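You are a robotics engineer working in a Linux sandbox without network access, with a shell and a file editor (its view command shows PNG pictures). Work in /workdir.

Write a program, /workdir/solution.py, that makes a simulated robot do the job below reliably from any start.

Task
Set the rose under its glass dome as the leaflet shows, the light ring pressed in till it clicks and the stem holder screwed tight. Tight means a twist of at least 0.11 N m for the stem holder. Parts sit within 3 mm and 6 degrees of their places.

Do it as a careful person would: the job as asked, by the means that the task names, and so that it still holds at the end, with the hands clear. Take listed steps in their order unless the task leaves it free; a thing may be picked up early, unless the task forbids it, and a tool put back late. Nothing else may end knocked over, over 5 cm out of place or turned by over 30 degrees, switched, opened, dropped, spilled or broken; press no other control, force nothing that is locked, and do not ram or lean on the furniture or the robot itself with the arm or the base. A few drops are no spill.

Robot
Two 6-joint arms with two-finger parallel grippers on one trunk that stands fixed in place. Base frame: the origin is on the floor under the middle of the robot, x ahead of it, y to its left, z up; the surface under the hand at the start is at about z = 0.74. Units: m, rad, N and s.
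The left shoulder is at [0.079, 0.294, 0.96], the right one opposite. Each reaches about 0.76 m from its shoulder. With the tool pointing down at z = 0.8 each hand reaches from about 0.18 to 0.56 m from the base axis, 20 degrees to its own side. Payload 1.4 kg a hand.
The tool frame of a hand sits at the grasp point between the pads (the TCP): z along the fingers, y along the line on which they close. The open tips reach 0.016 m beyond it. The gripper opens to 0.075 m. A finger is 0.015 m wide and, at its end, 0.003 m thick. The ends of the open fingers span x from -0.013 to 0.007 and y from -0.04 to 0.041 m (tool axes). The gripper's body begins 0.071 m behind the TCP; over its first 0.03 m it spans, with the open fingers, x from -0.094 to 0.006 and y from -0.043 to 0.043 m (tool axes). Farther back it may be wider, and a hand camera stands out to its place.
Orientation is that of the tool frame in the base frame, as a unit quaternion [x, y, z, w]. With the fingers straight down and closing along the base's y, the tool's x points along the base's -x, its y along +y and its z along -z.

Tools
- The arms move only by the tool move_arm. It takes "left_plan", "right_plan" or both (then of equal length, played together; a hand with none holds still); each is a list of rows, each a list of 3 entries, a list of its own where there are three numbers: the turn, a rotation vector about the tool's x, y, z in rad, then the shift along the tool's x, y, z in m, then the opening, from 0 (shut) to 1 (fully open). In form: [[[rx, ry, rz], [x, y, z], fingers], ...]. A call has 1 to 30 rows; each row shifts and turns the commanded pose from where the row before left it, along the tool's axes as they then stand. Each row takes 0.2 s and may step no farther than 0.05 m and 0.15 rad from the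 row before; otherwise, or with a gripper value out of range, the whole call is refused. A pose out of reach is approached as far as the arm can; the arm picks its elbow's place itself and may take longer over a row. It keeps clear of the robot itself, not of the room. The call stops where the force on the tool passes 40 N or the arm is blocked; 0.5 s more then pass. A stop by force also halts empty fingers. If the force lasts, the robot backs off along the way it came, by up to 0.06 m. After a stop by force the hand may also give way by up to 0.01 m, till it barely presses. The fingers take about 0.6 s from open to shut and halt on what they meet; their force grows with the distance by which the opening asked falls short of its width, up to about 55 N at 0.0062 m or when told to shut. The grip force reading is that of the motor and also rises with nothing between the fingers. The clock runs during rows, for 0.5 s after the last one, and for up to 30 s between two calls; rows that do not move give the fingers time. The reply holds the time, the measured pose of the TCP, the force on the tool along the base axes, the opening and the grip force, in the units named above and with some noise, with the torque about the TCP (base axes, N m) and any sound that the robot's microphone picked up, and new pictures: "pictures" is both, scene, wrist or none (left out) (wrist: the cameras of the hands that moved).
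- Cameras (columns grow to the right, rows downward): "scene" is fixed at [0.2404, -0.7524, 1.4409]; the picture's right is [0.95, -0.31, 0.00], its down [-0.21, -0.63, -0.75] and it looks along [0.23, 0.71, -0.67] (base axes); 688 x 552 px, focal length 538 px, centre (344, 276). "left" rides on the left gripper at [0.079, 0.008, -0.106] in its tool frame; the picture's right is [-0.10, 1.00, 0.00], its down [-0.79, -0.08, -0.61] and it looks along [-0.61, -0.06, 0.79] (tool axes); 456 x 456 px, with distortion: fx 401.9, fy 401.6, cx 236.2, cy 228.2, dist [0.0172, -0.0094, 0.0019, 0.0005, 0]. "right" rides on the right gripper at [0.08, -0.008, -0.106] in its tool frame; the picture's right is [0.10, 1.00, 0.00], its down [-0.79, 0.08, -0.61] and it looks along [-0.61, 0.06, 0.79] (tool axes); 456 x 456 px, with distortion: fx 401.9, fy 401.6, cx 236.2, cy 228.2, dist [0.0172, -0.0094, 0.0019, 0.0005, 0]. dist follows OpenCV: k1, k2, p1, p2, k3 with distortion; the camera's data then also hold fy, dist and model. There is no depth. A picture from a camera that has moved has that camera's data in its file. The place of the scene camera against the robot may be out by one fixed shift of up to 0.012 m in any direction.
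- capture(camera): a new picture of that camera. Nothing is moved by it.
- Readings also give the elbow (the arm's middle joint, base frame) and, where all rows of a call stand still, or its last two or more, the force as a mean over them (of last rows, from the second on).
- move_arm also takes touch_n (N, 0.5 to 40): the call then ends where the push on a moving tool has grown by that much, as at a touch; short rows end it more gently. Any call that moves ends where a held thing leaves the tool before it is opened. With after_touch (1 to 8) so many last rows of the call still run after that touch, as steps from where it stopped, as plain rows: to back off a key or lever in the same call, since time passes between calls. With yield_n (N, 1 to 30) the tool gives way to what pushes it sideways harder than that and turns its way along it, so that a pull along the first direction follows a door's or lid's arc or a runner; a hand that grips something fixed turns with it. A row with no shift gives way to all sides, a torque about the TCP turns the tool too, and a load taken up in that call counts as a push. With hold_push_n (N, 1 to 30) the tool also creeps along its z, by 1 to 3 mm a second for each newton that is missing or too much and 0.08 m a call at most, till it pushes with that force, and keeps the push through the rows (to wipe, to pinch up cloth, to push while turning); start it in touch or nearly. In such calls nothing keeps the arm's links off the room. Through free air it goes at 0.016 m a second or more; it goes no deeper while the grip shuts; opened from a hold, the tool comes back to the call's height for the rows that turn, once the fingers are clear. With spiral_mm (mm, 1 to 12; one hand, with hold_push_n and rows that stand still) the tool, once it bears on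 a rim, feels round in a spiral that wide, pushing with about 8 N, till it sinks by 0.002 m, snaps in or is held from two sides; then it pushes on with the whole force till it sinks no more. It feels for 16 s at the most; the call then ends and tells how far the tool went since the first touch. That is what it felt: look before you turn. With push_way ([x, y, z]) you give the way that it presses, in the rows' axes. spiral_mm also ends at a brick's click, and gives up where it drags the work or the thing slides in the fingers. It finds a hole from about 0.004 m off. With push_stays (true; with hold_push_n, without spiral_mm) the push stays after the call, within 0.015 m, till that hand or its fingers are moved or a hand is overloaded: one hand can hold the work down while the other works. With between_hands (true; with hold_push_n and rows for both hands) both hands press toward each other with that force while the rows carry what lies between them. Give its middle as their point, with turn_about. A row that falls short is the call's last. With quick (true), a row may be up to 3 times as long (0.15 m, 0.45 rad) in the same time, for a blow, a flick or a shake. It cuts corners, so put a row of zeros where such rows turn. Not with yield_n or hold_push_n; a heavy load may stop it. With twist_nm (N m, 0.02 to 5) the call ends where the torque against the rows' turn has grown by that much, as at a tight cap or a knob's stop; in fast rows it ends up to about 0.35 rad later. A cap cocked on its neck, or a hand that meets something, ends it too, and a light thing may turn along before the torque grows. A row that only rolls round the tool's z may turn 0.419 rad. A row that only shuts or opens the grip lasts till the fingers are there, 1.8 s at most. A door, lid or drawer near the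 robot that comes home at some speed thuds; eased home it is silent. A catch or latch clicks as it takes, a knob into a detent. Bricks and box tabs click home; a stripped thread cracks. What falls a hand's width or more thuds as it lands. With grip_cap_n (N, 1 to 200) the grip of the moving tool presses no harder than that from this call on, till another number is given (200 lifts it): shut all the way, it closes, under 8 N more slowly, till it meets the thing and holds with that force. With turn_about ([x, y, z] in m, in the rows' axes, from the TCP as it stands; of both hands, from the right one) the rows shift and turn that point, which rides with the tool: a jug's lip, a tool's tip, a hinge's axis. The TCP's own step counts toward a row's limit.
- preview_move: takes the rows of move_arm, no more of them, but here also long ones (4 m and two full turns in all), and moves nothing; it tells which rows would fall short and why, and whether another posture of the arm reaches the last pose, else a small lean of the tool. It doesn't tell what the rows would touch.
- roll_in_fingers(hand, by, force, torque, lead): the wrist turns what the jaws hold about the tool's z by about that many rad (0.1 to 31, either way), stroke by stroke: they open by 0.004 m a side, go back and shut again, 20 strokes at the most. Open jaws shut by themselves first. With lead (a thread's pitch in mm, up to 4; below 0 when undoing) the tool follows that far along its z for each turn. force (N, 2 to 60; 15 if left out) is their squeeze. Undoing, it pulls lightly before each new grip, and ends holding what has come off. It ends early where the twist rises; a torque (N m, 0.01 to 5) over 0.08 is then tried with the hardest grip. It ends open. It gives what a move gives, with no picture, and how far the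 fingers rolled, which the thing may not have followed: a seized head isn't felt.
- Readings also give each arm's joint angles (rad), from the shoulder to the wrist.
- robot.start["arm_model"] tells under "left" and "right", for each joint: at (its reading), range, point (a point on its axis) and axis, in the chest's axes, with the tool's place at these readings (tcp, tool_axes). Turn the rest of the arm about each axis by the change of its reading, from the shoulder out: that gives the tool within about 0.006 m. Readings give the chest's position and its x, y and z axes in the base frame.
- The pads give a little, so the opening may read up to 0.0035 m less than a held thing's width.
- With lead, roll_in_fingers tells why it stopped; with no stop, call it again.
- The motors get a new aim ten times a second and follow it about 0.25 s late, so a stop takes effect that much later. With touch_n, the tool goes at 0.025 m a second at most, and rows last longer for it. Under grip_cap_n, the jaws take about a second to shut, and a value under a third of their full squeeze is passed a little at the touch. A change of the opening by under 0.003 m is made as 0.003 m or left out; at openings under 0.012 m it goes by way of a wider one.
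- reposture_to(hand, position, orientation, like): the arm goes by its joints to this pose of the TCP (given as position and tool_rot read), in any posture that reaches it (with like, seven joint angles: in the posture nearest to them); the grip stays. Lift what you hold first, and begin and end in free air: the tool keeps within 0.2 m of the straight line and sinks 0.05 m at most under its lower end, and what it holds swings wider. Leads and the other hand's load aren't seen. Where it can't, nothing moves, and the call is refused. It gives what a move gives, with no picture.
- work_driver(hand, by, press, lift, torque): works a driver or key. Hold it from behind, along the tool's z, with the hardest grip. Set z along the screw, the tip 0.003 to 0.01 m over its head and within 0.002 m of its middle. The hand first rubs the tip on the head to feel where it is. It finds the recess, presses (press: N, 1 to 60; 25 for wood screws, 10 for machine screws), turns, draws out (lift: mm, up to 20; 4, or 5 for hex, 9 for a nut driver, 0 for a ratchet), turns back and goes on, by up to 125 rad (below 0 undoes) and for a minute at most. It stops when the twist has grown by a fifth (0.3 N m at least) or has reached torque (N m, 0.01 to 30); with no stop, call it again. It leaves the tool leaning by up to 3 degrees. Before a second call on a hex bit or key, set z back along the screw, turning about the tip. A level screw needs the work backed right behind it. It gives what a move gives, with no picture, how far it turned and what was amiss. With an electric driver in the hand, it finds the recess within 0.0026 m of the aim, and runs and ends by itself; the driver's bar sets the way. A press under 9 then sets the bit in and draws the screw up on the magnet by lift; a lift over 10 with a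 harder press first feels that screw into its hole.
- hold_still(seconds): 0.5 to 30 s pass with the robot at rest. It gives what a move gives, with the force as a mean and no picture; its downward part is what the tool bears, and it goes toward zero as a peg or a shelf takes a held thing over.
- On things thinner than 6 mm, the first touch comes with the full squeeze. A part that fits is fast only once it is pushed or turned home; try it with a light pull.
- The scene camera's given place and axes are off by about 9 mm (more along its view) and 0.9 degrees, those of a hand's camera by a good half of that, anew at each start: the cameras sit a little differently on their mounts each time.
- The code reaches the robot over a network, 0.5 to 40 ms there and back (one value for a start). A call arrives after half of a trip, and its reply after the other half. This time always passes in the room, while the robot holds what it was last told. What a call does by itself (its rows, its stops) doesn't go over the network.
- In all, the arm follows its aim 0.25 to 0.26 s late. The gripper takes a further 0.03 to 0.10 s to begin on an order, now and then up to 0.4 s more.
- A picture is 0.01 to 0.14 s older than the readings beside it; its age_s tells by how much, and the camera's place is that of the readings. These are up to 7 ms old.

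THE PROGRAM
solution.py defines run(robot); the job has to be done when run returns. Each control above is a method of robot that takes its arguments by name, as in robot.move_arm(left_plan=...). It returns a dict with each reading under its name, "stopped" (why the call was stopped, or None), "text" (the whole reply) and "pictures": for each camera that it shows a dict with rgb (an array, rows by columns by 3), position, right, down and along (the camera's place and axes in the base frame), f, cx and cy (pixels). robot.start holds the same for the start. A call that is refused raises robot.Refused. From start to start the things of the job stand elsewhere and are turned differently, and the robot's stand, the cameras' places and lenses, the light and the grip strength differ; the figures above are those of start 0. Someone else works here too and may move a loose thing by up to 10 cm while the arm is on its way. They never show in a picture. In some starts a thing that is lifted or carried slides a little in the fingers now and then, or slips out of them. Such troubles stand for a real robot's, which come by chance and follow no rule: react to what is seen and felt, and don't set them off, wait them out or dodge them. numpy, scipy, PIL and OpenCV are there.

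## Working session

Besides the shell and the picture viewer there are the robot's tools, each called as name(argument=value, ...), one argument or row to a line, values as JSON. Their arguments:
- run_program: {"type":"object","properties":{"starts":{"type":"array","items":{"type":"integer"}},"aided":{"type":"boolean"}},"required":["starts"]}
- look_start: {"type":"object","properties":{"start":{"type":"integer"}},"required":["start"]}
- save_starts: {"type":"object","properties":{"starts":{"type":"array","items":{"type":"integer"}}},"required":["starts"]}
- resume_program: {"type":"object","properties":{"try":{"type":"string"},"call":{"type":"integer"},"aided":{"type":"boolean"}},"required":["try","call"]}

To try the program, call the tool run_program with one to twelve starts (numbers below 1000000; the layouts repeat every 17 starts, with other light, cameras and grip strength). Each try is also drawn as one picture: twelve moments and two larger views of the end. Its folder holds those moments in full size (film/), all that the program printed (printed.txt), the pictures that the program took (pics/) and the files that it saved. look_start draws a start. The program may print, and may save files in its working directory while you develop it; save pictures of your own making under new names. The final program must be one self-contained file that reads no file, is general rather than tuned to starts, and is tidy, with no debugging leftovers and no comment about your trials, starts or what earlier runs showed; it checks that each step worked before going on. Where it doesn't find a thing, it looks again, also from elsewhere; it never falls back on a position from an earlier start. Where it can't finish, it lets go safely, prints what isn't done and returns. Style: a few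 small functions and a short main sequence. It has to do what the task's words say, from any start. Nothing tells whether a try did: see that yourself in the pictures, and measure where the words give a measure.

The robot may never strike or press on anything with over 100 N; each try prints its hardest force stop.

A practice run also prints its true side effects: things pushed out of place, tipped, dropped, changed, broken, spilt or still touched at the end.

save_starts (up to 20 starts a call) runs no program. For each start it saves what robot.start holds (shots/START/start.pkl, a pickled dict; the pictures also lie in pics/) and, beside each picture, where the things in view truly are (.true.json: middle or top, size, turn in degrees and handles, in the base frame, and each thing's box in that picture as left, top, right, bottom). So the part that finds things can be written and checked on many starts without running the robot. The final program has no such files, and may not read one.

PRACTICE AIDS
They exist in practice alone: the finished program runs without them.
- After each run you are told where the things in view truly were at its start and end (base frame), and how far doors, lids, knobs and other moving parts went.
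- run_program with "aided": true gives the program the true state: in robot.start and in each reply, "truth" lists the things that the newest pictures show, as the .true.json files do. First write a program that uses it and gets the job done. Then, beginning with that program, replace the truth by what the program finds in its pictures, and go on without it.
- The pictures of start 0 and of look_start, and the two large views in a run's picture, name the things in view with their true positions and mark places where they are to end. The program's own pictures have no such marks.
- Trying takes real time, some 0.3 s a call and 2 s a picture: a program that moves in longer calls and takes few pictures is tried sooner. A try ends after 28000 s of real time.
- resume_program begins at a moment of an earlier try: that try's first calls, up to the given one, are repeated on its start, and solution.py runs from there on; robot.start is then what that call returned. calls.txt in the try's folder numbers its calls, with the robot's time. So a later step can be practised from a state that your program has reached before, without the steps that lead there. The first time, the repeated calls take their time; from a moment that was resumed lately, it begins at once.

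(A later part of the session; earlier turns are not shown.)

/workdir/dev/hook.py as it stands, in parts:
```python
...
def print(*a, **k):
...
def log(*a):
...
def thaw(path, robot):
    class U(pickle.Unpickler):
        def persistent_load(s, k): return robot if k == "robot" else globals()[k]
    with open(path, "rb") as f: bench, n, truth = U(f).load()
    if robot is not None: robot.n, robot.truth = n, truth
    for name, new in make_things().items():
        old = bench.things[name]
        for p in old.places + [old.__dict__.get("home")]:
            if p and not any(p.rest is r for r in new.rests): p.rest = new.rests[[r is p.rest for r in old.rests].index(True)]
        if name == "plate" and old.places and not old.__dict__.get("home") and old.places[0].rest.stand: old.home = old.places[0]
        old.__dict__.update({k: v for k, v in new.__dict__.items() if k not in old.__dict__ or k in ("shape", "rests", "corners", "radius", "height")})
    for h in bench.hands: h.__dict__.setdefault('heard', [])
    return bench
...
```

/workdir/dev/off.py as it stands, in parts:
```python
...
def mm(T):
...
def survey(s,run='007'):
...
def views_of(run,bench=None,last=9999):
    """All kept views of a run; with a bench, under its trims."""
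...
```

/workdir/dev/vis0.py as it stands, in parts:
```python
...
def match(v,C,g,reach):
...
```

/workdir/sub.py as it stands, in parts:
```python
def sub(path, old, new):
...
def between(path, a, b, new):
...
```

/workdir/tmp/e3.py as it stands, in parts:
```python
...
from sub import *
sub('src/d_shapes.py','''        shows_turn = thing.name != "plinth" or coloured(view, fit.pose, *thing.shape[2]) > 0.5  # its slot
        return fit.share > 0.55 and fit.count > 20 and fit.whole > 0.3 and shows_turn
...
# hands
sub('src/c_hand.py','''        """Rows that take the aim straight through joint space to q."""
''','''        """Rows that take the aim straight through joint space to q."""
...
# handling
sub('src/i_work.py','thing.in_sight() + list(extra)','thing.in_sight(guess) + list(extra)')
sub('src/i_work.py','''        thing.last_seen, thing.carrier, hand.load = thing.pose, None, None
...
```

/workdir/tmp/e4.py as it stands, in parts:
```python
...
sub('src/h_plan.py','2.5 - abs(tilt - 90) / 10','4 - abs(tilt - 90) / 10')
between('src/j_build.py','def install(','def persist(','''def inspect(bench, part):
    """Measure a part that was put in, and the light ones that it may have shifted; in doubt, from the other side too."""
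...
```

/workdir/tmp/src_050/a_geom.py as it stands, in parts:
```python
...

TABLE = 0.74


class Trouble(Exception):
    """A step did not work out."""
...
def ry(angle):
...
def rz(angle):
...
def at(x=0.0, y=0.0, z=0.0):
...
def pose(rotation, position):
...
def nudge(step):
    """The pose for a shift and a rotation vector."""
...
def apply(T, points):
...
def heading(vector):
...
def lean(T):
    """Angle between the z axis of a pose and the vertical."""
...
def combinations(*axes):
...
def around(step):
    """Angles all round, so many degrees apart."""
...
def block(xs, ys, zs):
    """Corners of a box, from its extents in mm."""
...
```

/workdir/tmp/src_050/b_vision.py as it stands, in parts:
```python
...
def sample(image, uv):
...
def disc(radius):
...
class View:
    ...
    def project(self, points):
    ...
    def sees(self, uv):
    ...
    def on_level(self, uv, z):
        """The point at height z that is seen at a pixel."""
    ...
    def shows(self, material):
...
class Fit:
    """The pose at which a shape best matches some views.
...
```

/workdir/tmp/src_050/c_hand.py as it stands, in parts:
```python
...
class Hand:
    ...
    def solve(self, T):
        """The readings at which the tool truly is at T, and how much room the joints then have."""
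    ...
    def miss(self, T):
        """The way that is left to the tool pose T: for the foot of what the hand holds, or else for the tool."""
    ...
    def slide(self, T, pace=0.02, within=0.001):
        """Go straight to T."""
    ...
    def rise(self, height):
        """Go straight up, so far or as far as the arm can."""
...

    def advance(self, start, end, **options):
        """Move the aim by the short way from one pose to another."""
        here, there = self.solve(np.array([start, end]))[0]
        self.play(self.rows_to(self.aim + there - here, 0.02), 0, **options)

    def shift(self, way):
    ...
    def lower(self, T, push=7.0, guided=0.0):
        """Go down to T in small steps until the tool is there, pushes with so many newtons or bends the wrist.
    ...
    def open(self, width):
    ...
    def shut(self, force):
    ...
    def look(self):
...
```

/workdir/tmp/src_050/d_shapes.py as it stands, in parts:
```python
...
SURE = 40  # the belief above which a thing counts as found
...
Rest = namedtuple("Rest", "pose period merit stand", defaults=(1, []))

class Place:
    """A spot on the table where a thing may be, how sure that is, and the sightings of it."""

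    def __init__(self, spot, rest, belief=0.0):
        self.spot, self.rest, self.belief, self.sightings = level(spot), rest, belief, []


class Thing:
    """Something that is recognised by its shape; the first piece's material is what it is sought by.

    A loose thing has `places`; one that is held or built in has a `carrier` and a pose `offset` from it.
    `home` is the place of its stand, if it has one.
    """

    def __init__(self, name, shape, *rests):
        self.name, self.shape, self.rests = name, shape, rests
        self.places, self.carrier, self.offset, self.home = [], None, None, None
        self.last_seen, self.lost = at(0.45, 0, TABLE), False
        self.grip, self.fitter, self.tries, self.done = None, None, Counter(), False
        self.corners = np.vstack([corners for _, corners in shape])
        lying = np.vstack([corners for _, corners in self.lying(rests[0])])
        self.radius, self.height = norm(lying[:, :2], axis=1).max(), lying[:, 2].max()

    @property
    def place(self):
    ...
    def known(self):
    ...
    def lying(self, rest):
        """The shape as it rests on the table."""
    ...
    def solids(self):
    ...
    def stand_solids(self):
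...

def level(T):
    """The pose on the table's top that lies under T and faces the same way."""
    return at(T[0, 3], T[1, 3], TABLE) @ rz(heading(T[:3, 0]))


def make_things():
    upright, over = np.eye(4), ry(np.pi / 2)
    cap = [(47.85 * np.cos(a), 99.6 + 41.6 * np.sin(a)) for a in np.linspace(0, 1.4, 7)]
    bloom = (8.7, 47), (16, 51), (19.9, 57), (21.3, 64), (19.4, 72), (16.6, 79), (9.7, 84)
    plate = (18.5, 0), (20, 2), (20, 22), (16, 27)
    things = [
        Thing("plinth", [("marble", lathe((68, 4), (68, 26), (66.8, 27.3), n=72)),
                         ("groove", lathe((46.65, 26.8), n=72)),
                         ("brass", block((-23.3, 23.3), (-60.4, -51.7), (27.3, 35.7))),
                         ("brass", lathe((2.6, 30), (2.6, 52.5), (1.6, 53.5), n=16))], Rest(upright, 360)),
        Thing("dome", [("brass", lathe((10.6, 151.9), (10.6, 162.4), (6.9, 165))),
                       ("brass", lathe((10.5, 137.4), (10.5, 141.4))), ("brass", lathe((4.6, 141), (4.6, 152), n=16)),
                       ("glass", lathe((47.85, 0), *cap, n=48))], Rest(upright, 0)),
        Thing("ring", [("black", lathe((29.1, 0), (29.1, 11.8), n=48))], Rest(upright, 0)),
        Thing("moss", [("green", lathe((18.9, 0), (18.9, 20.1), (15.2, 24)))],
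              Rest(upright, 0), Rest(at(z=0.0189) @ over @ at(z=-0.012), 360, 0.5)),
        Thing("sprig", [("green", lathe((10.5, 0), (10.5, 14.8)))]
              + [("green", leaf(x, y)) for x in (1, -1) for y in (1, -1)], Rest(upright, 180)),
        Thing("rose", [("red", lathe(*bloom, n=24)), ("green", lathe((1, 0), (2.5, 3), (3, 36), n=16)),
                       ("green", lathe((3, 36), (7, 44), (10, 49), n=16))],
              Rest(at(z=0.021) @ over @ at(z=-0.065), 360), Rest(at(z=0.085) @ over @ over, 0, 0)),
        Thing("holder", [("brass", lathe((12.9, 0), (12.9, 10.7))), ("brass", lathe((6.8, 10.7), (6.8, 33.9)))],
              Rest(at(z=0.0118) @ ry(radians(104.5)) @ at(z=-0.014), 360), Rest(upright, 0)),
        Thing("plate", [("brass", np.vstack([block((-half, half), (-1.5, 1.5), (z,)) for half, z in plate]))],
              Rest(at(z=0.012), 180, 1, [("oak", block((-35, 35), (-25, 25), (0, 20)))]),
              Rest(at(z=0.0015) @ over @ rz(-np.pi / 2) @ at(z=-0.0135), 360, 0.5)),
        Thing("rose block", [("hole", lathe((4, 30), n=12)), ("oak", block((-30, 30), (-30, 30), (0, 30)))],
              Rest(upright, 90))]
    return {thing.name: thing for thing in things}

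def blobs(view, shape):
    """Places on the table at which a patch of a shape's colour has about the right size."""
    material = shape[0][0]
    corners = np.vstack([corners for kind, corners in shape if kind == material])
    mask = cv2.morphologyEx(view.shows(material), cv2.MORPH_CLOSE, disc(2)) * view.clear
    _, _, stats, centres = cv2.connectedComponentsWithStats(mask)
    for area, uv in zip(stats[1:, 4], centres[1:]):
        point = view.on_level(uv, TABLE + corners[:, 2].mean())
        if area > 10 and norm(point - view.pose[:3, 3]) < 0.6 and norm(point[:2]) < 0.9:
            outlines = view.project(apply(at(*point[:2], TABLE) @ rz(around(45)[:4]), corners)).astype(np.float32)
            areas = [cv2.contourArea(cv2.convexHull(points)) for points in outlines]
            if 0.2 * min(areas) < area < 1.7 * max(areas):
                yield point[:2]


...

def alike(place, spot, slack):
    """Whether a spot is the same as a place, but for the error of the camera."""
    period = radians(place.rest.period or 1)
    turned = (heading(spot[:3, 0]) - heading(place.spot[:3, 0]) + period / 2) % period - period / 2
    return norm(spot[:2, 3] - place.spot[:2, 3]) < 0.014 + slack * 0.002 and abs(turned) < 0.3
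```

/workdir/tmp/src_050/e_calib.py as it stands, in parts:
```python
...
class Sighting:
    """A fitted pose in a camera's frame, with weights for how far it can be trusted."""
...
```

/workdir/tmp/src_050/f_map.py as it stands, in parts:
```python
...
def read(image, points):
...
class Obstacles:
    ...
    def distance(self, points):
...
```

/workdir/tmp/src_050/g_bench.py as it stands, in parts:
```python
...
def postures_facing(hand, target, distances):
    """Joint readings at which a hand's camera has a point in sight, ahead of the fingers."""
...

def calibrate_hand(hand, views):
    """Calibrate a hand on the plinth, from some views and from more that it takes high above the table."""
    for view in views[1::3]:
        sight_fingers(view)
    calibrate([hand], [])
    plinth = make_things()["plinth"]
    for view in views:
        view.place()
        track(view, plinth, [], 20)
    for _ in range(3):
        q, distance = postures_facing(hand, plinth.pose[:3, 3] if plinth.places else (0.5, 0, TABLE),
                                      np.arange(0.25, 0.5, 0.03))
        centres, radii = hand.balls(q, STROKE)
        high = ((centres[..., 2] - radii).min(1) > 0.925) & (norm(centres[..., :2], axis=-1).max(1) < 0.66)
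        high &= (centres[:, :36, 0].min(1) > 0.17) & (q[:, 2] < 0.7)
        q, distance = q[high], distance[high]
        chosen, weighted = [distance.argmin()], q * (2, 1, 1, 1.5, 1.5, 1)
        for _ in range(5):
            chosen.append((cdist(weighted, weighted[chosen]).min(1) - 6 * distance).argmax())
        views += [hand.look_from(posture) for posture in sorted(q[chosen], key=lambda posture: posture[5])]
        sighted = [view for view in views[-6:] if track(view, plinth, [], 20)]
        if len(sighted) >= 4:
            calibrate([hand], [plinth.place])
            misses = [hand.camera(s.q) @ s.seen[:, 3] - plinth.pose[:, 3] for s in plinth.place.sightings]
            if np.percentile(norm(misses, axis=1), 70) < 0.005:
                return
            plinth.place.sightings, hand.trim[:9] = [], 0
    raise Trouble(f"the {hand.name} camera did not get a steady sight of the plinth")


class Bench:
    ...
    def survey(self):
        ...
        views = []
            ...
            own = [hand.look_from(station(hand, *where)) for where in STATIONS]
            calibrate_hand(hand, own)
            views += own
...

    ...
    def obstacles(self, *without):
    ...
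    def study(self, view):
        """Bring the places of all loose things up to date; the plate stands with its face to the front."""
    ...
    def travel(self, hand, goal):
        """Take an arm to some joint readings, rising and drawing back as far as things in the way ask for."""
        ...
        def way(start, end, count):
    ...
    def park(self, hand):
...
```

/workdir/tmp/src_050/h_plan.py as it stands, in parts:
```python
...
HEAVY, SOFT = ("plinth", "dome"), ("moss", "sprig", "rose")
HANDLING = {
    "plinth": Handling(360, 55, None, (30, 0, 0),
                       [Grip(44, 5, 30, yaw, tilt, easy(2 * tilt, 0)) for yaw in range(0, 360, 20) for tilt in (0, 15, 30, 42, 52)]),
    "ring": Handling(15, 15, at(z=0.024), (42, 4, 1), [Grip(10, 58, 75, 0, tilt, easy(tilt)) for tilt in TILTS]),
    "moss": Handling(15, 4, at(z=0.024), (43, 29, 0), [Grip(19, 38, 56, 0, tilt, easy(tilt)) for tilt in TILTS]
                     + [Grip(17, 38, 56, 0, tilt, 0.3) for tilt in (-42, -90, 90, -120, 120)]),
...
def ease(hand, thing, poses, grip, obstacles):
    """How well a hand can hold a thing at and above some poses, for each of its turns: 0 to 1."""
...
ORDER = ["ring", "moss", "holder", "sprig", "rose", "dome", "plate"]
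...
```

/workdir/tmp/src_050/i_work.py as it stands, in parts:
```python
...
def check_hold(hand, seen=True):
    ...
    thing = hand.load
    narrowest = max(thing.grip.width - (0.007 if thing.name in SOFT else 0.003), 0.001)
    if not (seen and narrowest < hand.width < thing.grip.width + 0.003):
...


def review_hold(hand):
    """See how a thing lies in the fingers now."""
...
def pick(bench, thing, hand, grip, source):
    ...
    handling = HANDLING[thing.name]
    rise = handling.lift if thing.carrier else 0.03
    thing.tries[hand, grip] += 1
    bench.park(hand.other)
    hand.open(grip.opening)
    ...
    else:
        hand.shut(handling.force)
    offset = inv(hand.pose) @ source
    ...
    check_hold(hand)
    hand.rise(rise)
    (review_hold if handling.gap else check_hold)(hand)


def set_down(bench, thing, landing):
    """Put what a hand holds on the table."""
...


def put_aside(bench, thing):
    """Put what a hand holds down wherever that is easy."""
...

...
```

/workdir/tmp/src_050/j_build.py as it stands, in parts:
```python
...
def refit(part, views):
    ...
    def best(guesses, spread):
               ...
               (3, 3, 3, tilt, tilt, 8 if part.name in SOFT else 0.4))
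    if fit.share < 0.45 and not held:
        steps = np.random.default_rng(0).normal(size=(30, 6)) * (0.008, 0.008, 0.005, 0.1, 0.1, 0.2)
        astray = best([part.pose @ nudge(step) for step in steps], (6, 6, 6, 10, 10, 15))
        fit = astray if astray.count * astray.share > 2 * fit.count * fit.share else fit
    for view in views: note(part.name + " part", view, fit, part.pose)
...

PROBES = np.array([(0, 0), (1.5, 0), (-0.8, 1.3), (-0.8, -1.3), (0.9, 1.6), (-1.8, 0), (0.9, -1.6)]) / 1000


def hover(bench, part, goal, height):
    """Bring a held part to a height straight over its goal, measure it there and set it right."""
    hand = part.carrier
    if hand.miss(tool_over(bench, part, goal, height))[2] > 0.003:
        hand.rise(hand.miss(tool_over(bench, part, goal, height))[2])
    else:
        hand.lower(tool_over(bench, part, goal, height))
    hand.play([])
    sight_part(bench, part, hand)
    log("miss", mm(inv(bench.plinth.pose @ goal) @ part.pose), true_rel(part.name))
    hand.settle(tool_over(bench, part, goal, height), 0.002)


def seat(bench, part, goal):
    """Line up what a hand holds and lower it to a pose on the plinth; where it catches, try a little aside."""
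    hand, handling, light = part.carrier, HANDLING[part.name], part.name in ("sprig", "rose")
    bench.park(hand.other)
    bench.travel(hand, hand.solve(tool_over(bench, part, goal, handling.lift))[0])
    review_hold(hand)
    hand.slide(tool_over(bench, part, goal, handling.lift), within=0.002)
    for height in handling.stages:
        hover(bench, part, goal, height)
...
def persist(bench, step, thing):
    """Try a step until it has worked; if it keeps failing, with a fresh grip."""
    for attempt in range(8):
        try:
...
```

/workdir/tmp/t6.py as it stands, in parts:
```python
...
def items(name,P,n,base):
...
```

```bash
cd /workdir && grep -an "frozen dome" runs/050_start47/log.txt; n=$(grep -a "frozen dome" runs/050_start47/log.txt | sed 's/\[\([0-9]*\).*/\1/'); ./r 050_start47 $n $((n+200)) 150 | head -50; ./t 050_start47 $n $((n+40)); for s in 38 34 35 37 40 41 43 48; do grep -a "plan plate\|grip plate\|plate in hand" runs/050_start$s/log.txt | cut -c1-120; done
```

```text
236:[1154 1452s] frozen dome
1154  v1154 l plinth: 1.1 1.6 -0.7 -0.3 -0.1 -0.4 n=172 s=0.47 w=0.80
1154  v1150 l dome part: -0.8 0.4 -0.7 -0 -0 0 n=343 s=0.65 w=1.00
1154  v1154 l dome part: -0.8 0.4 -0.7 -0 -0 0 n=343 s=0.65 w=1.00
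1154  v1150 l sprig part: -0.2 0.2 0 0 -0 1 n=67 s=0.44 w=0.99
1154  v1154 l sprig part: -0.2 0.2 0 0 -0 1 n=67 s=0.44 w=0.99
1154  sprig again -0.4 -0.2 58.4 0 0 -178.8 True T:00 y181 t0 z59-74
1154  v1150 l rose part: 0.2 0.4 0.2 0.3 -0.2 0.9 n=126 s=0.61 w=0.99
1154  v1154 l rose part: 0.2 0.4 0.2 0.3 -0.2 0.9 n=126 s=0.61 w=0.99
1154  rose again -0.7 -0.5 59.3 -4.4 -1.4 -103.9 True T:12 y330 t4 z60-149
1154  SAT dome 0.9 0.2 -0.7 -0 0 -105 True T:11 y97 t0 z21-186
1154  frozen dome
1154  plan plate right 2 47.0 0.44 -0.01 True
1166  v1166 r plate: 0.9 1.5 3.7 -0.1 -0.3 0.5 n=166 s=0.79 w=0.75
1185  grip plate w 2.4 F 18.4 off 0.2 0 -0.8 0.2 -0.2 0
1188  plan plate right 2 47.0 0.44 -0.01 True
1193  v1193 r plate in hand: 4.6 7.8 4.4 15.9 -10.7 0.2 n=55 s=0.72 w=0.67
1211  v1211 r plinth: 0.6 -3.6 -0.2 0.5 0.1 0.4 n=148 s=0.57 w=0.38
1215  v1215 l plinth: -0.4 2.2 -1.3 -0.6 -0 -0.6 n=116 s=0.42 w=0.76
1215  v1211 r plate part: 1.5 5.5 -1.4 10.9 -6.8 -0.1 n=92 s=0.70 w=0.72
1215  v1215 l plate part: 1.5 5.5 -1.4 10.9 -6.8 -0.1 n=92 s=0.70 w=0.72
1215  miss 4.4 -9.1 21.2 -14.5 1.2 0.7 T:-0-51 y3 t15 z47-74
1215  AGAIN out of the right arms reach
1219  plan plate right 2 47.0 0.44 -0.02 True
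1225  v1225 r plate in hand: 1.7 -1.5 1.3 0.1 0.2 0.4 n=28 s=0.32 w=0.73
1225  AGAIN out of the right arms reach
1234  v1234 r plate in hand: 1 1.6 0.5 1 -1.4 -1.6 n=17 s=0.25 w=0.63
1248  plan plate right 2 47.0 0.44 -0.02 True
1256  v1256 r plate: -0.5 -0.8 3 0.1 -0 0.4 n=98 s=0.47 w=0.73
1256  AGAIN the plate is not where it was seen
1279  plan plate right 7 110.0 0.32 0.16 False
1286  v1286 r plate: -10.7 -9.1 18.6 -0 -0.2 -0.4 n=109 s=0.82 w=0.99
1286  AGAIN the plate is not where it was seen
1290  unreachable plate
1290  AGAIN the plate is out of reach
1292  unreachable plate
1292  AGAIN the plate is out of reach
1294  unreachable plate
1294  AGAIN the plate is out of reach
1296  unreachable plate
1296  AGAIN the plate is out of reach
1298  TROUBLE Giving up: the plate could not be put in its place
1300  TROUBLE Not done: plate
1301  END ring=T:00 y147 t0 z24-37 moss=T:00 y67 t0 z24-48 holder=T:00 y81 t0 z48-82 sprig=T:00 y181 t0 z59-74 rose=T:22 y330 t4 z60-149 dome=T:01 y98
1175 3.0 -0.1 0.2 19.1 -0.2 -0.1 0.1 -0.7 0.7 0.6
1176 3.0 -0.4 0.7 16.8 -0.2 0. 0. -0.2 0.8 1.3
1177 3.0 -0.5 0.5 13.7 -0.2 0.1 0.1 -0.4 0.4 -0.1
1178 3.0 0.2 -0.6 9.8 -0.1 0.1 -0.1 -0.7 0.5 1.4
1179 2.4 0.3 -0.1 8. -0.2 -0. -0.1 -1.7 0.7 0.9
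1180 2.0 -0. -0.1 5.8 -0.2 -0. -0.1 -0.2 0. 0. 
1181 1.4 -0.1 0. 3.6 -0.2 0. -0. -0.5 -0.3 0.8
1182 1.0 -0.4 -0.2 2.1 -0.1 0.2 -0.2 -0.2 1. 0.7
1183 1.0 -0.4 -0.2 0.7 -0. 0.1 -0.1 -0.7 0.2 1.4
1184 1.0 -0.3 -0.1 0.5 -0.1 0.1 -0. 0.5 0.2 1.7
[1133 1453s] plan plate right 1 54.0 [ 0.38 -0.02] True
[1155 1488s]   grip plate w 39.1 F 12.8 off [ 1.9  0.   0.5  0.3  0.1 -0.1]
[1157 1491s] plan plate right 1 54.0 [ 0.38 -0.02] True
[1161 1504s]   v1161 r plate in hand: [ 1.   0.2 -1.1  0.1  0.4 -0.4] n=110 s=0.89 w=0.81
[1277 1760s] plan plate right 1 54.0 [0.39 0.11] True
[1303 1796s]   grip plate w 39.2 F 13.0 off [ 0.5 -0.  -0.6  0.1  0.2  0.4]
[1305 1798s] plan plate right 1 54.0 [0.39 0.11] True
[1309 1808s]   v1309 r plate in hand: [ 0.5  0.4 -0.1 -0.1 -0.1  0.3] n=102 s=0.88 w=0.77
[1186 1588s] plan plate right 1 54.0 [ 0.34 -0.1 ] True
[1207 1624s]   grip plate w 39.1 F 14.2 off [ 3.  -0.   0.1 -0.4  0.4 -0. ]
[1209 1626s] plan plate right 1 54.0 [ 0.34 -0.1 ] True
[1213 1639s]   v1213 r plate in hand: [ 0.7  0.5  0.7 -0.  -0.   0.1] n=95 s=0.82 w=0.80
[1192 1655s] plan plate right 1 54.0 [0.38 0.03] True
[1217 1688s]   grip plate w 39.4 F 10.0 off [-0.5 -0.  -0.4 -0.   0.1  0.1]
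[1219 1691s] plan plate right 1 54.0 [0.38 0.03] True
[1223 1699s]   v1223 r plate in hand: [ 0.   2.2 -6.2 -0.1  0.1  0.1] n=113 s=0.93 w=0.85
[1047 1434s] plan plate right 0 48.0 [0.35 0.09] True
[1071 1469s]   grip plate w 39.2 F 12.8 off [ 0.   0.  -0.4 -0.  -0.1  0.1]
[1072 1471s] plan plate right 0 48.0 [0.35 0.09] True
[1076 1478s]   v1076 r plate in hand: [ 0.7  1.4 -0.  -0.1  0.  -0.1] n=112 s=0.99 w=0.76
[1094 1425s] plan plate right 1 54.0 [ 0.37 -0.01] True
[1121 1462s]   grip plate w 39.3 F 14.4 off [ 0.8 -0.  -0.6 -0.4 -0.4  0.1]
[1123 1464s] plan plate right 1 54.0 [ 0.37 -0.01] True
[1128 1477s]   v1128 r plate in hand: [-0.5  0.9  0.2  0.2 -0.1 -0.3] n=110 s=0.94 w=0.78
[1056 1415s] plan plate right 1 54.0 [0.42 0.01] True
[1080 1450s]   grip plate w 39.4 F 10.2 off [ 0.4 -0.  -0.1  0.1  0.  -0. ]
[1082 1452s] plan plate right 1 54.0 [0.42 0.01] True
[1087 1466s]   v1087 r plate in hand: [-0.2  0.5  0.7 -0.1 -0.3 -0.1] n=90 s=0.82 w=0.76
[1113 1506s] plan plate right 1 54.0 [0.44 0.04] True
[1137 1541s]   grip plate w 39.3 F 10.6 off [-0.4 -0.  -0.2  0.5  0.2 -0.4]
[1139 1544s] plan plate right 1 54.0 [0.44 0.04] True
[1143 1553s]   v1143 r plate in hand: [-0.7 -0.6  0.6 -0.4  0.1  0.1] n=94 s=0.80 w=0.75
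```

```bash
cd /workdir && ls runs | grep -E "^04[89]|^050" | tr '\n' ' '; cat > tmp/v1.py <<'EOF'
exec(open('/workdir/dev/off.py').read())
seen=set()
for f in sorted(glob.glob('/workdir/runs/050_*/survey.bench')+glob.glob('/workdir/runs/049_*/survey.bench')+glob.glob('/workdir/runs/048_*/survey.bench'),reverse=True):
    s=int(f.split('start')[1].split('/')[0])
    if s%17 in seen: continue
    b=thaw(f,None); th=b.things['plate']
    if not th.known: continue
    seen.add(s%17)
    ob=b.obstacles(*[b.things[n] for n in ['plinth']+ORDER])
    out=[]
    for flip in (0,np.pi):
        out.append(' '.join(h.name[0]+':'+','.join('%d'%(ease(h,th,th.pose@rz(flip),g,ob).max()*99) for g in HANDLING['plate'].grips[:5]) for h in b.hands))
    print(s%17,f.split('/')[3],mm(th.pose)[[0,1,5]].round(),*out,sep=' | ')
EOF
python tmp/v1.py | sort -n
```

```text
048_start1 048_start4 048_start5 048_start6 049_start10 049_start11 049_start12 049_start13 049_start14 049_start15 049_start16 049_start22 049_start23 049_start7 049_start8 049_start9 050_start34 050_start35 050_start36 050_start37 050_start38 050_start40 050_start41 050_start42 050_start43 050_start45 050_start47 050_start48 0 | 050_start34 | [ 487. -366.  -55.] | l:0,0,0,0,0 r:83,59,0,0,51 | l:0,0,0,0,0 r:0,0,0,0,0
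1 | 050_start35 | [ 514. -421.  -90.] | l:0,0,0,0,0 r:94,68,0,54,59 | l:0,0,0,0,0 r:0,0,54,0,0
2 | 050_start36 | [ 275. -291.  -81.] | l:0,0,0,0,0 r:0,0,61,62,0 | l:0,0,0,0,0 r:0,0,62,61,0
3 | 050_start37 | [ 518. -122.  -68.] | l:0,0,0,0,0 r:98,71,0,0,61 | l:0,0,0,0,0 r:0,0,0,0,0
4 | 050_start38 | [ 343. -200.  -68.] | l:0,0,0,0,0 r:23,3,61,0,0 | l:0,0,0,0,0 r:0,0,0,61,0
5 | 049_start22 | [ 406. -354.  -79.] | l:0,0,0,0,0 r:91,66,0,0,57 | l:0,0,0,0,0 r:0,0,0,0,0
6 | 050_start40 | [ 367. -166.  -69.] | l:0,0,0,0,0 r:80,38,58,0,29 | l:0,0,0,0,0 r:0,0,0,58,0
7 | 050_start41 | [ 389. -363. -123.] | l:0,0,0,0,0 r:89,48,55,0,39 | l:0,0,0,0,0 r:0,0,0,55,0
8 | 049_start8 | [580.   8. -48.] | l:0,0,0,0,0 r:95,69,0,0,59 | l:0,0,0,0,0 r:0,0,0,0,0
9 | 050_start43 | [ 413. -303. -108.] | l:0,0,0,0,0 r:91,65,36,0,56 | l:0,0,0,0,0 r:0,0,0,36,0
10 | 049_start10 | [584. -44. -62.] | l:0,0,0,0,0 r:98,71,0,0,61 | l:0,0,0,0,0 r:0,0,0,0,0
11 | 049_start11 | [297. -89. -67.] | l:0,0,0,0,0 r:0,0,55,33,0 | l:0,0,0,0,0 r:0,0,33,55,0
12 | 049_start12 | [ 439. -329.  -94.] | l:0,0,0,0,0 r:98,68,0,0,55 | l:0,0,0,0,0 r:0,0,0,0,0
13 | 050_start47 | [ 300. -286. -101.] | l:0,0,0,0,0 r:0,0,58,63,0 | l:0,0,0,0,0 r:0,0,63,58,0
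14 | 050_start48 | [ 396.  -98. -115.] | l:89,64,0,50,55 r:76,54,0,0,46 | l:0,0,50,0,0 r:0,0,0,0,0
15 | 049_start15 | [ 401. -340.  -84.] | l:0,0,0,0,0 r:92,61,0,0,49 | l:0,0,0,0,0 r:0,0,0,0,0
16 | 049_start16 | [ 478. -327. -112.] | l:0,0,0,0,0 r:58,31,53,0,28 | l:0,0,0,0,0 r:0,0,0,53,0
```

```bash
cd /workdir && python - <<'EOF'
import glob,re
n=0;lost=0
for f in sorted(glob.glob('runs/04[89]_*/log.txt')+glob.glob('runs/050_*/log.txt')):
    g=None; stage=''
    for l in open(f,errors='ignore'):
        m=re.match(r'\[(\d+) (\d+)s\]\s*(.*)',l)
        if not m: continue
        c,t,x=int(m[1]),int(m[2]),m[3]
        if x.startswith('grip'): g=(c,t,x.split()[1]); n+=1; stage=''
        if 'in hand' in x: stage='review'
        if x.startswith('miss'): stage='hover'
        if x.startswith('line'): stage='line'
        if g and ('not in the fingers' in x or 'left the' in x and 'AGAIN' in x or 'AGAIN' in x and 'held' in x):
            print(f.split('/')[1],g[2],'calls',c-g[0],'secs',t-g[1],stage,x[:110]); lost+=1
print(n,lost)
EOF
```

```text
048_start1 rose calls 1 secs 1  AGAIN stopped in row 5 (right hand): the held thing left the tool; the commanded pose is now the measured one
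048_start4 holder calls 1 secs 2  AGAIN stopped in row 5 (right hand): the held thing left the tool; the commanded pose is now the measured one
049_start10 plinth calls 0 secs 0  AGAIN the plinth is not in the fingers
049_start13 moss calls 1 secs 1  AGAIN stopped in row 4 (left hand): the held thing left the tool; the commanded pose is now the measured one
049_start13 rose calls 6 secs 14  AGAIN the rose is not in the fingers
049_start16 sprig calls 7 secs 11 review AGAIN the sprig is not in the fingers
049_start16 sprig calls 30 secs 31 line AGAIN stopped in row 1 (right hand): the held thing left the tool; the commanded pose is now the measured one
049_start23 moss calls 3 secs 4  AGAIN stopped in row 9 (left hand): the held thing left the tool; the commanded pose is now the measured one
049_start7 ring calls 3 secs 5  AGAIN stopped in row 9 (left hand): the held thing left the tool; the commanded pose is now the measured one
049_start7 plate calls 0 secs 0  AGAIN the plate is not in the fingers
049_start7 plate calls 6 secs 12  AGAIN stopped in row 6 (right hand): the held thing left the tool; the commanded pose is now the measured one
050_start34 sprig calls 2 secs 1 review AGAIN the sprig is not in the fingers
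050_start34 sprig calls 3 secs 3 review AGAIN the sprig is not in the fingers
050_start36 holder calls 3 secs 13  AGAIN stopped in row 11 (left hand): the held thing left the tool; the commanded pose is now the measured one
050_start36 rose calls 3 secs 12  AGAIN the rose is not in the fingers
050_start36 rose calls 0 secs 0  AGAIN the rose is not in the fingers
050_start36 rose calls 0 secs 0  AGAIN the rose is not in the fingers
050_start36 rose calls 0 secs 0  AGAIN the rose is not in the fingers
050_start37 holder calls 3 secs 11  AGAIN stopped in row 6 (left hand): the held thing left the tool; the commanded pose is now the measured one
050_start37 holder calls 0 secs 0  AGAIN the holder is not in the fingers
050_start37 holder calls 7 secs 24  AGAIN stopped in row 6 (right hand): the held thing left the tool; the commanded pose is now the measured one
050_start38 sprig calls 49 secs 42 line AGAIN stopped in row 1 (left hand): the held thing left the tool; the commanded pose is now the measured one
050_start41 sprig calls 56 secs 50 review AGAIN stopped in row 4 (left hand): the held thing left the tool; the commanded pose is now the measured one
250 23
```

```bash
cd /workdir && cat > tmp/e1.py <<'EOF'
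import sys; sys.path.insert(0,'/workdir')
from sub import *
# --- places on raised floors, marks, fallen rose
between('src/d_shapes.py','class Place:','class Thing:','''class Place:
    """A spot where a thing may be, how sure that is, and the sightings of it."""

    def __init__(self, spot, rest, belief=0.0):
        self.spot, self.rest, self.belief, self.sightings = spot, rest, belief, []


''')
sub('src/d_shapes.py','''    `home` is the place of its stand, if it has one.
    """

    def __init__(self, name, shape, *rests):
        self.name, self.shape, self.rests = name, shape, rests
''','''    `home` is the place of its stand, if it has one; `mark` is the piece that tells which way it faces.
    """

    def __init__(self, name, shape, *rests, mark=None):
        self.name, self.shape, self.rests, self.mark = name, shape, rests, mark
''')
sub('src/d_shapes.py','''def level(T):
    """The pose on the table's top that lies under T and faces the same way."""
    return at(T[0, 3], T[1, 3], TABLE) @ rz(heading(T[:3, 0]))
''','''def level(T, floor=TABLE):
    """The pose on a floor that lies under T and faces the same way."""
    return at(T[0, 3], T[1, 3], floor) @ rz(heading(T[:3, 0]))
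''')
sub('src/d_shapes.py','''(1.6, 53.5), n=16))], Rest(upright, 360)),''','''(1.6, 53.5), n=16))], Rest(upright, 360), mark=2),''')
sub('src/d_shapes.py','''              Rest(at(z=0.021) @ over @ at(z=-0.065), 360), Rest(at(z=0.085) @ over @ over, 0, 0)),''',
'''              Rest(at(z=0.021) @ over @ at(z=-0.065), 360), Rest(at(z=0.0205) @ ry(radians(73)) @ at(z=-0.065), 360, 0),
              Rest(at(z=0.085) @ over @ over, 0, 0), mark=1),''')
between('src/d_shapes.py','def blobs(','def alike(','''def flat_tops(thing, others):
    """The solids that a thing may have fallen on: its stand, the plinth and the block."""
    tops = [solid for other in [thing, *others] for solid in other.stand_solids()]
    return tops + [other.solids()[other.name != "plinth"] for other in others if other.name in ("plinth", "rose block")]


def floor_at(point, tops):
    return max([TABLE] + [top[:, 2].max() for top in tops if cv2.pointPolygonTest(
        cv2.convexHull(top[:, :2].astype(np.float32)), point[:2].tolist(), False) > 0])


def blobs(view, shape, floor):
    """Points on a floor at which a patch of a shape's colour has about the right size."""
    material = shape[0][0]
    corners = np.vstack([corners for kind, corners in shape if kind == material])
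    mask = cv2.morphologyEx(view.shows(material), cv2.MORPH_CLOSE, disc(2)) * view.clear
    _, _, stats, centres = cv2.connectedComponentsWithStats(mask)
    for area, uv in zip(stats[1:, 4], centres[1:]):
        point = np.r_[view.on_level(uv, floor + corners[:, 2].mean())[:2], floor]
        if area > 10 and norm(point - view.pose[:3, 3]) < 0.6 and norm(point[:2]) < 0.9:
            outlines = view.project(apply(at(*point) @ rz(around(45)[:4]), corners)).astype(np.float32)
            areas = [cv2.contourArea(cv2.convexHull(points)) for points in outlines]
            if 0.2 * min(areas) < area < 1.7 * max(areas):
                yield point


def coloured(view, T, material, corners, inset=0.2):
    """How much of the inside of a piece shows its colour; what is out of sight counts for less than half."""
    inner = corners[::len(corners) // 20 + 1] * (1 - inset) + corners.mean(0) * inset
    uv = view.project(apply(T, inner))
    return np.where(view.sees(uv), sample(view.shows(material), uv), 0.4).mean(-1)


def rough_spot(view, thing, rest, point):
    """The spot near a point at which the inside of a thing best falls on its colours; in doubt, as it faced before."""
    shifts = np.linspace(-0.25, 0.25, 5) * thing.radius
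    x, y, yaw = combinations(shifts, shifts, radians(np.arange(0, max(rest.period, 1), 10)))
    spots = at(*point) @ at(x, y) @ rz(yaw)
    score = sum(coloured(view, spots, *piece) for piece in thing.lying(rest) if piece[0] not in ("groove", "glass"))
    return spots[(score - np.hypot(x, y) + 0.02 * np.cos(yaw - heading(thing.pose[:3, 0]))).argmax()]


def candidates(view, thing, others):
    """Places at which a view has the colour of a thing; one that was lost may have fallen over or on something."""
    tops = flat_tops(thing, others) if thing.lost else []
    for rest in (rest for rest in thing.rests if rest.merit == 1 or thing.lost):
        for floor in {TABLE, *(top[:, 2].max() for top in tops if not rest.stand)}:
            for point in blobs(view, thing.lying(rest), floor):
                taken = any(norm(other.pose[:3, 3] - point) < 0.8 * other.radius for other in others if not other.carrier)
                if floor > TABLE and floor == floor_at(point, tops) or floor == TABLE and not taken:
                    yield rest, point


def track(view, thing, others, slack=2.0):
    """Weigh a thing's possible places by a view; the fit of the likeliest, if the view confirms it.

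    slack is how far off the camera may be, in mm.
    """
    def fit_at(spot, rest):
        near = norm(spot[:2, 3] - view.pose[:2, 3])
        hiding = [solid for other in others if other.name != "dome" for solid in other.solids()
                  if (norm(solid[:, :2].mean(0) - view.pose[:2, 3]) < near or other.carrier is thing)
                  and solid[:, 2].max() > spot[2, 3] + 0.001]
        spread = (10 + slack, 10 + slack, slack, slack / 4, slack / 4, 12 if rest.period else 0.01)
        return Fit([view], thing.lying(rest), spot, spread, (14, 10, 6, 4, 3), hiding)

    def confirms(fit):
        return fit.share > 0.55 and fit.count > 20 and fit.whole > 0.3

    fits = {place: fit_at(place.spot, place.rest) for place in thing.places}
    for rest, point in candidates(view, thing, others):
        if not thing.lost and any(confirms(fit) and fit.share > 0.9 and norm(fit.pose[:3, 3] - point) < thing.radius
                                  for fit in fits.values()):
            continue
        spot = rough_spot(view, thing, rest, point)
        for fit in (fit_at(spot @ rz(yaw), rest) for yaw in ((0, np.pi) if rest.merit < 1 <= rest.period else (0,))):
            spot = level(fit.pose, point[2])
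            same = [place for place in fits if place.rest is rest and alike(place, spot, slack)]
            if confirms(fit) and (not same or fit.count > fits[same[0]].count):
                fits[same[0] if same else Place(spot, rest)] = fit
    for place, fit in fits.items():
        rivals = [rival for rival in fits.values() if norm(rival.pose[:2, 3] - fit.pose[:2, 3]) < thing.radius]
        if confirms(fit) and all(fit.count * fit.share > 0.97 * rival.count * rival.share for rival in rivals):
            plain = not thing.mark or coloured(view, fit.pose, *thing.lying(place.rest)[thing.mark], 0.4) > 0.58
            place.belief = max(place.belief, min(place.belief + fit.count * fit.share ** 3, 300 if plain else SURE))
            place.sightings.append(Sighting(view, fit, thing.radius))
            place.spot = level(fit.pose, place.spot[2, 3])
        elif fit.whole > 0.6:
            place.belief *= 0.25 if fit.share < 0.4 else 0.7
    ranked = sorted((place for place in fits if place.belief > 3), key=lambda place: -place.belief)
    thing.places = [place for k, place in enumerate(ranked)
                    if not any(better.rest is place.rest and alike(better, place.spot, 0) for better in ranked[:k])]
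    if thing.known:
        thing.last_seen, thing.home = thing.pose, thing.place if thing.place.rest.stand else thing.home
    return fits[thing.place] if thing.places and confirms(fits[thing.place]) else None


''')
sub('src/d_shapes.py','''    return norm(spot[:2, 3] - place.spot[:2, 3]) < 0.014''','''    return norm(spot[:3, 3] - place.spot[:3, 3]) < 0.014''')
sub('src/d_shapes.py','''            spot = level(fit.pose, point[2])
            same = [place for place in fits if place.rest is rest and alike(place, spot, slack)]
            if confirms(fit) and (not same or fit.count > fits[same[0]].count):
                fits[same[0] if same else Place(spot, rest)] = fit
''','''            new = Place(level(fit.pose, point[2]), rest)
            same = [place for place in fits if place.rest is rest and alike(place, new.spot, slack)]
            if confirms(fit) and (not same or fit.count > fits[same[0]].count):
                fits[same[0] if same else new] = fit
''')
# --- calibration
sub('src/a_geom.py','TABLE = 0.74\n','TABLE = 0.74\nRANDOM = np.random.default_rng(0)\n')
sub('src/g_bench.py','def calibrate_hand(hand, views):','def calibrate_hand(hand, views, plinth):')
sub('src/g_bench.py','''    plinth = make_things()["plinth"]
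''','')
sub('src/g_bench.py','''        q, distance = postures_facing(hand, plinth.pose[:3, 3] if plinth.places else (0.5, 0, TABLE),
                                      np.arange(0.25, 0.5, 0.03))
''','''        q, distance = postures_facing(hand, plinth.pose[:3, 3], np.arange(0.25, 0.5, 0.03))
''')
sub('src/g_bench.py','''        q, distance = q[high], distance[high]
''','''        q, distance = q[high], distance[high] + RANDOM.uniform(0, 0.02, high.sum())
''')
sub('src/g_bench.py','''            if np.percentile(norm(misses, axis=1), 70) < 0.005:
                return
''','''            if np.percentile(norm(misses, axis=1), 70) < 0.005:
                plinth.last_seen, plinth.places = plinth.pose, []
                return
''')
sub('src/g_bench.py','''    raise Trouble(f"the {hand.name} camera did not get''','''    plinth.places = []
    raise Trouble(f"the {hand.name} camera did not get''')
sub('src/g_bench.py','calibrate_hand(hand, own)','calibrate_hand(hand, own, self.plinth)')
# --- handling
sub('src/c_hand.py','''    def advance(self, start''','''    def draw_out(self, height):
        """Go up in small steps that the readings steer, so that what the hand holds does not bind in its seat."""
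        T = at(z=height) @ self.pose
        for _ in range(25):
            if self.miss(T)[2] > 0.001:
                self.shift(np.r_[0.45 * self.miss(T)[:2], 0.002])

    def advance(self, start''')
sub('src/i_work.py','''max(thing.grip.width - (0.007 if thing.name in SOFT else 0.003), 0.001)''','''0.68 * thing.grip.width if thing.name in SOFT else max(thing.grip.width - 0.003, 0.001)''')
sub('src/i_work.py','''    rise = handling.lift if thing.carrier else 0.03
''','''    rise = handling.lift if thing.carrier else 0.03
    sunk = handling.entry + 0.003 if thing.carrier or thing.place.rest.stand else 0
''')
sub('src/i_work.py','hand.shut(handling.force)','hand.shut(handling.force if grip.width > 0.006 else 55)')
sub('src/i_work.py','''    hand.rise(rise)
''','''    hand.draw_out(sunk)
    hand.rise(rise - sunk)
''')
between('src/i_work.py','def set_down(','def put_aside(','''PROBES = np.array([(0, 0), (1.5, 0), (-0.8, 1.3), (-0.8, -1.3), (0.9, 1.6), (-1.8, 0), (0.9, -1.6)]) / 1000


def set_down(bench, thing, landing):
    """Put what a hand holds on the table, or into its stand, for which it feels about."""
    hand, rest = thing.carrier, min(thing.rests, key=lambda rest: abs(lean(rest.pose) - lean(landing)))
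    bench.park(hand.other)
    bench.travel(hand, hand.solve(at(z=0.025) @ landing @ inv(thing.offset))[0])
    review_hold(hand)
    for x, y in PROBES if rest.stand else PROBES[:1]:
        tool = at(x, y) @ landing @ inv(thing.offset)
        hand.slide(at(z=0.014) @ tool)
        if hand.lower(at(z=-0.001) @ tool, 12 if thing.name in HEAVY else 5) < 0.005:
            break
    facing = heading(thing.pose[:3, 2] if lean(rest.pose) > 1 else thing.pose[:3, 0])
    spot = at(*apply(thing.pose, inv(rest.pose)[:3, 3])[:2], TABLE) @ rz(facing)
    hand.open(thing.grip.opening)
    thing.last_seen, thing.carrier, hand.load = thing.pose, None, None
    hand.rise(0.035)
    thing.places, thing.lost = [Place(spot, rest, SURE + 5)], thing.name not in HEAVY
    bench.study(hand.look())


''')
sub('src/j_build.py','''PROBES = np.array([(0, 0), (1.5, 0), (-0.8, 1.3), (-0.8, -1.3), (0.9, 1.6), (-1.8, 0), (0.9, -1.6)]) / 1000


''','')
sub('src/j_build.py','''    if fit.share < 0.45 and not held:
        steps = np.random.default_rng(0).normal(size=(30, 6)) * (0.008, 0.008, 0.005, 0.1, 0.1, 0.2)
        astray = best([part.pose @ nudge(step) for step in steps], (6, 6, 6, 10, 10, 15))
''','''    if fit.share < 0.45:
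        swung = part.carrier.pose @ ry(radians([-30, -20, -10, 10, 20, 30])) @ part.offset
        steps = RANDOM.normal(size=(30, 6)) * (0.008, 0.008, 0.005, 0.1, 0.1, 0.2)
        astray = best(swung if held else [part.pose @ nudge(step) for step in steps], (6, 6, 6, 10, 10, 15))
''')
sub('src/j_build.py','for attempt in range(8):','for attempt in range(12):')
EOF
python tmp/e1.py && sed -i 's/if k not in old.__dict__ or k in ("shape"/if k not in old.__dict__ or k in ("mark", "shape"/' dev/hook.py && ./build.sh dev/full.py && grep -n "Place(\|level(" src/*.py
cat > tmp/v2.py <<'EOF'
exec(open('/workdir/dev/off.py').read())
# survey views: beliefs of plinth and rose under the mark rule
for run in sys.argv[1:]:
    b=thaw(f'/workdir/runs/{run}/survey.bench',None); n=int(open(f'/workdir/runs/{run}/log.txt').read().split('] frozen survey')[0].split('[')[-1].split()[0])
    vs=views_of(run,b,n); T=make_things(); out=[]
    for name in ('plinth','rose'):
        th=T[name]; cs=[]
        for v in vs:
            f=track(v,th,b.known(b.things[name]))
            if f: cs.append(int(10*coloured(v,f.pose,*th.lying(th.place.rest)[th.mark],.4)))
        out.append(f"{name} {[round(p.belief) for p in th.places]} {mm(inv(b.things[name].pose)@th.pose)[[0,1,5]].round() if th.places else ''} {''.join(map(str,np.minimum(cs,9)))}")
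    print(run,*out,flush=True)
EOF
python tmp/v2.py 050_start34 050_start35 050_start36 050_start37 050_start38 049_start22 050_start40 050_start41 > tmp/o1 & python tmp/v2.py 049_start8 050_start43 049_start10 049_start11 049_start12 050_start47 050_start48 049_start15 049_start16 > tmp/o2; wait; cat tmp/o1 tmp/o2
```

```text
src/b_vision.py:91:    def on_level(self, uv, z):
src/d_shapes.py:76:def level(T, floor=TABLE):
src/d_shapes.py:131:        point = np.r_[view.on_level(uv, floor + corners[:, 2].mean())[:2], floor]
src/d_shapes.py:189:            new = Place(level(fit.pose, point[2]), rest)
src/d_shapes.py:199:            place.spot = level(fit.pose, place.spot[2, 3])
src/i_work.py:102:    thing.places, thing.lost = [Place(spot, rest, SURE + 5)], thing.name not in HEAVY
src/j_build.py:256:    site = level(bench.plinth.pose)
050_start34 plinth [300] [-0.  1. -0.] 49984997289999799977 rose [262] [ 0. -0. -0.] 94999
050_start35 plinth [300] [ 0. -2. -0.] 9992599997797998896 rose [16] [ 0. -4. -0.] 608
050_start36 plinth [300] [0. 1. 0.] 8977279999944999999 rose [52, 20, 9, 5] [ 0. -1. -0.] 4449
050_start37 plinth [300] [0. 1. 0.] 4429999989874487574 rose [184, 13, 7] [ 0. -4.  0.] 49964
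050_start38 plinth [300] [-1. -1.  0.] 49899819999697976998999 rose [273, 14, 10] [ 0. -0.  0.] 4449980489
049_start22 plinth [300] [0. 0. 0.] 999999899999989999999 rose [187] [ 0.  1. -0.] 04989
050_start40 plinth [300] [ 3. -1. -0.] 4444798998679999989999 rose [300, 14, 11] [ 0.  1. -0.] 999939995999649989
050_start41 plinth [300] [-1. -1. -0.] 747949497487984999899 rose [296] [0. 0. 0.] 9879988
049_start8 plinth [300] [ 0. -1. -0.] 4787978799999947448999999 rose [293] [ 0.  6. -0.] 9424488984
050_start43 plinth [300] [-3. -0.  0.] 697477899997994995699 rose [300] [ 0.  0. -0.] 44644899499989449
049_start10 plinth [300] [ 1. -1. -0.] 87999899994999999 rose [300] [0. 0. 0.] 98449999998849
049_start11 plinth [300] [-2. -1.  1.] 95799499998999949999886 rose [146, 6, 5] [ 0. -0.  0.] 988
049_start12 plinth [300] [0. 1. 0.] 99977999999994999999 rose [300] [ 0. -1.  0.] 9899999949969999
050_start47 plinth [300] [-0. -0.  0.] 399479989999949999799 rose [300, 7, 4] [ 0. -5.  0.] 4096999944444
050_start48 plinth [300] [-1.  1. -0.] 999998999999795777 rose [161] [0. 1. 0.] 549885
049_start15 plinth [300] [-0. -1.  0.] 754999998799998999999 rose [216, 6] [0. 1. 0.] 44898
049_start16 plinth [300] [-1. -1.  0.] 998889448994999998 rose [300] [ 0. -0. -0.] 48989995
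```

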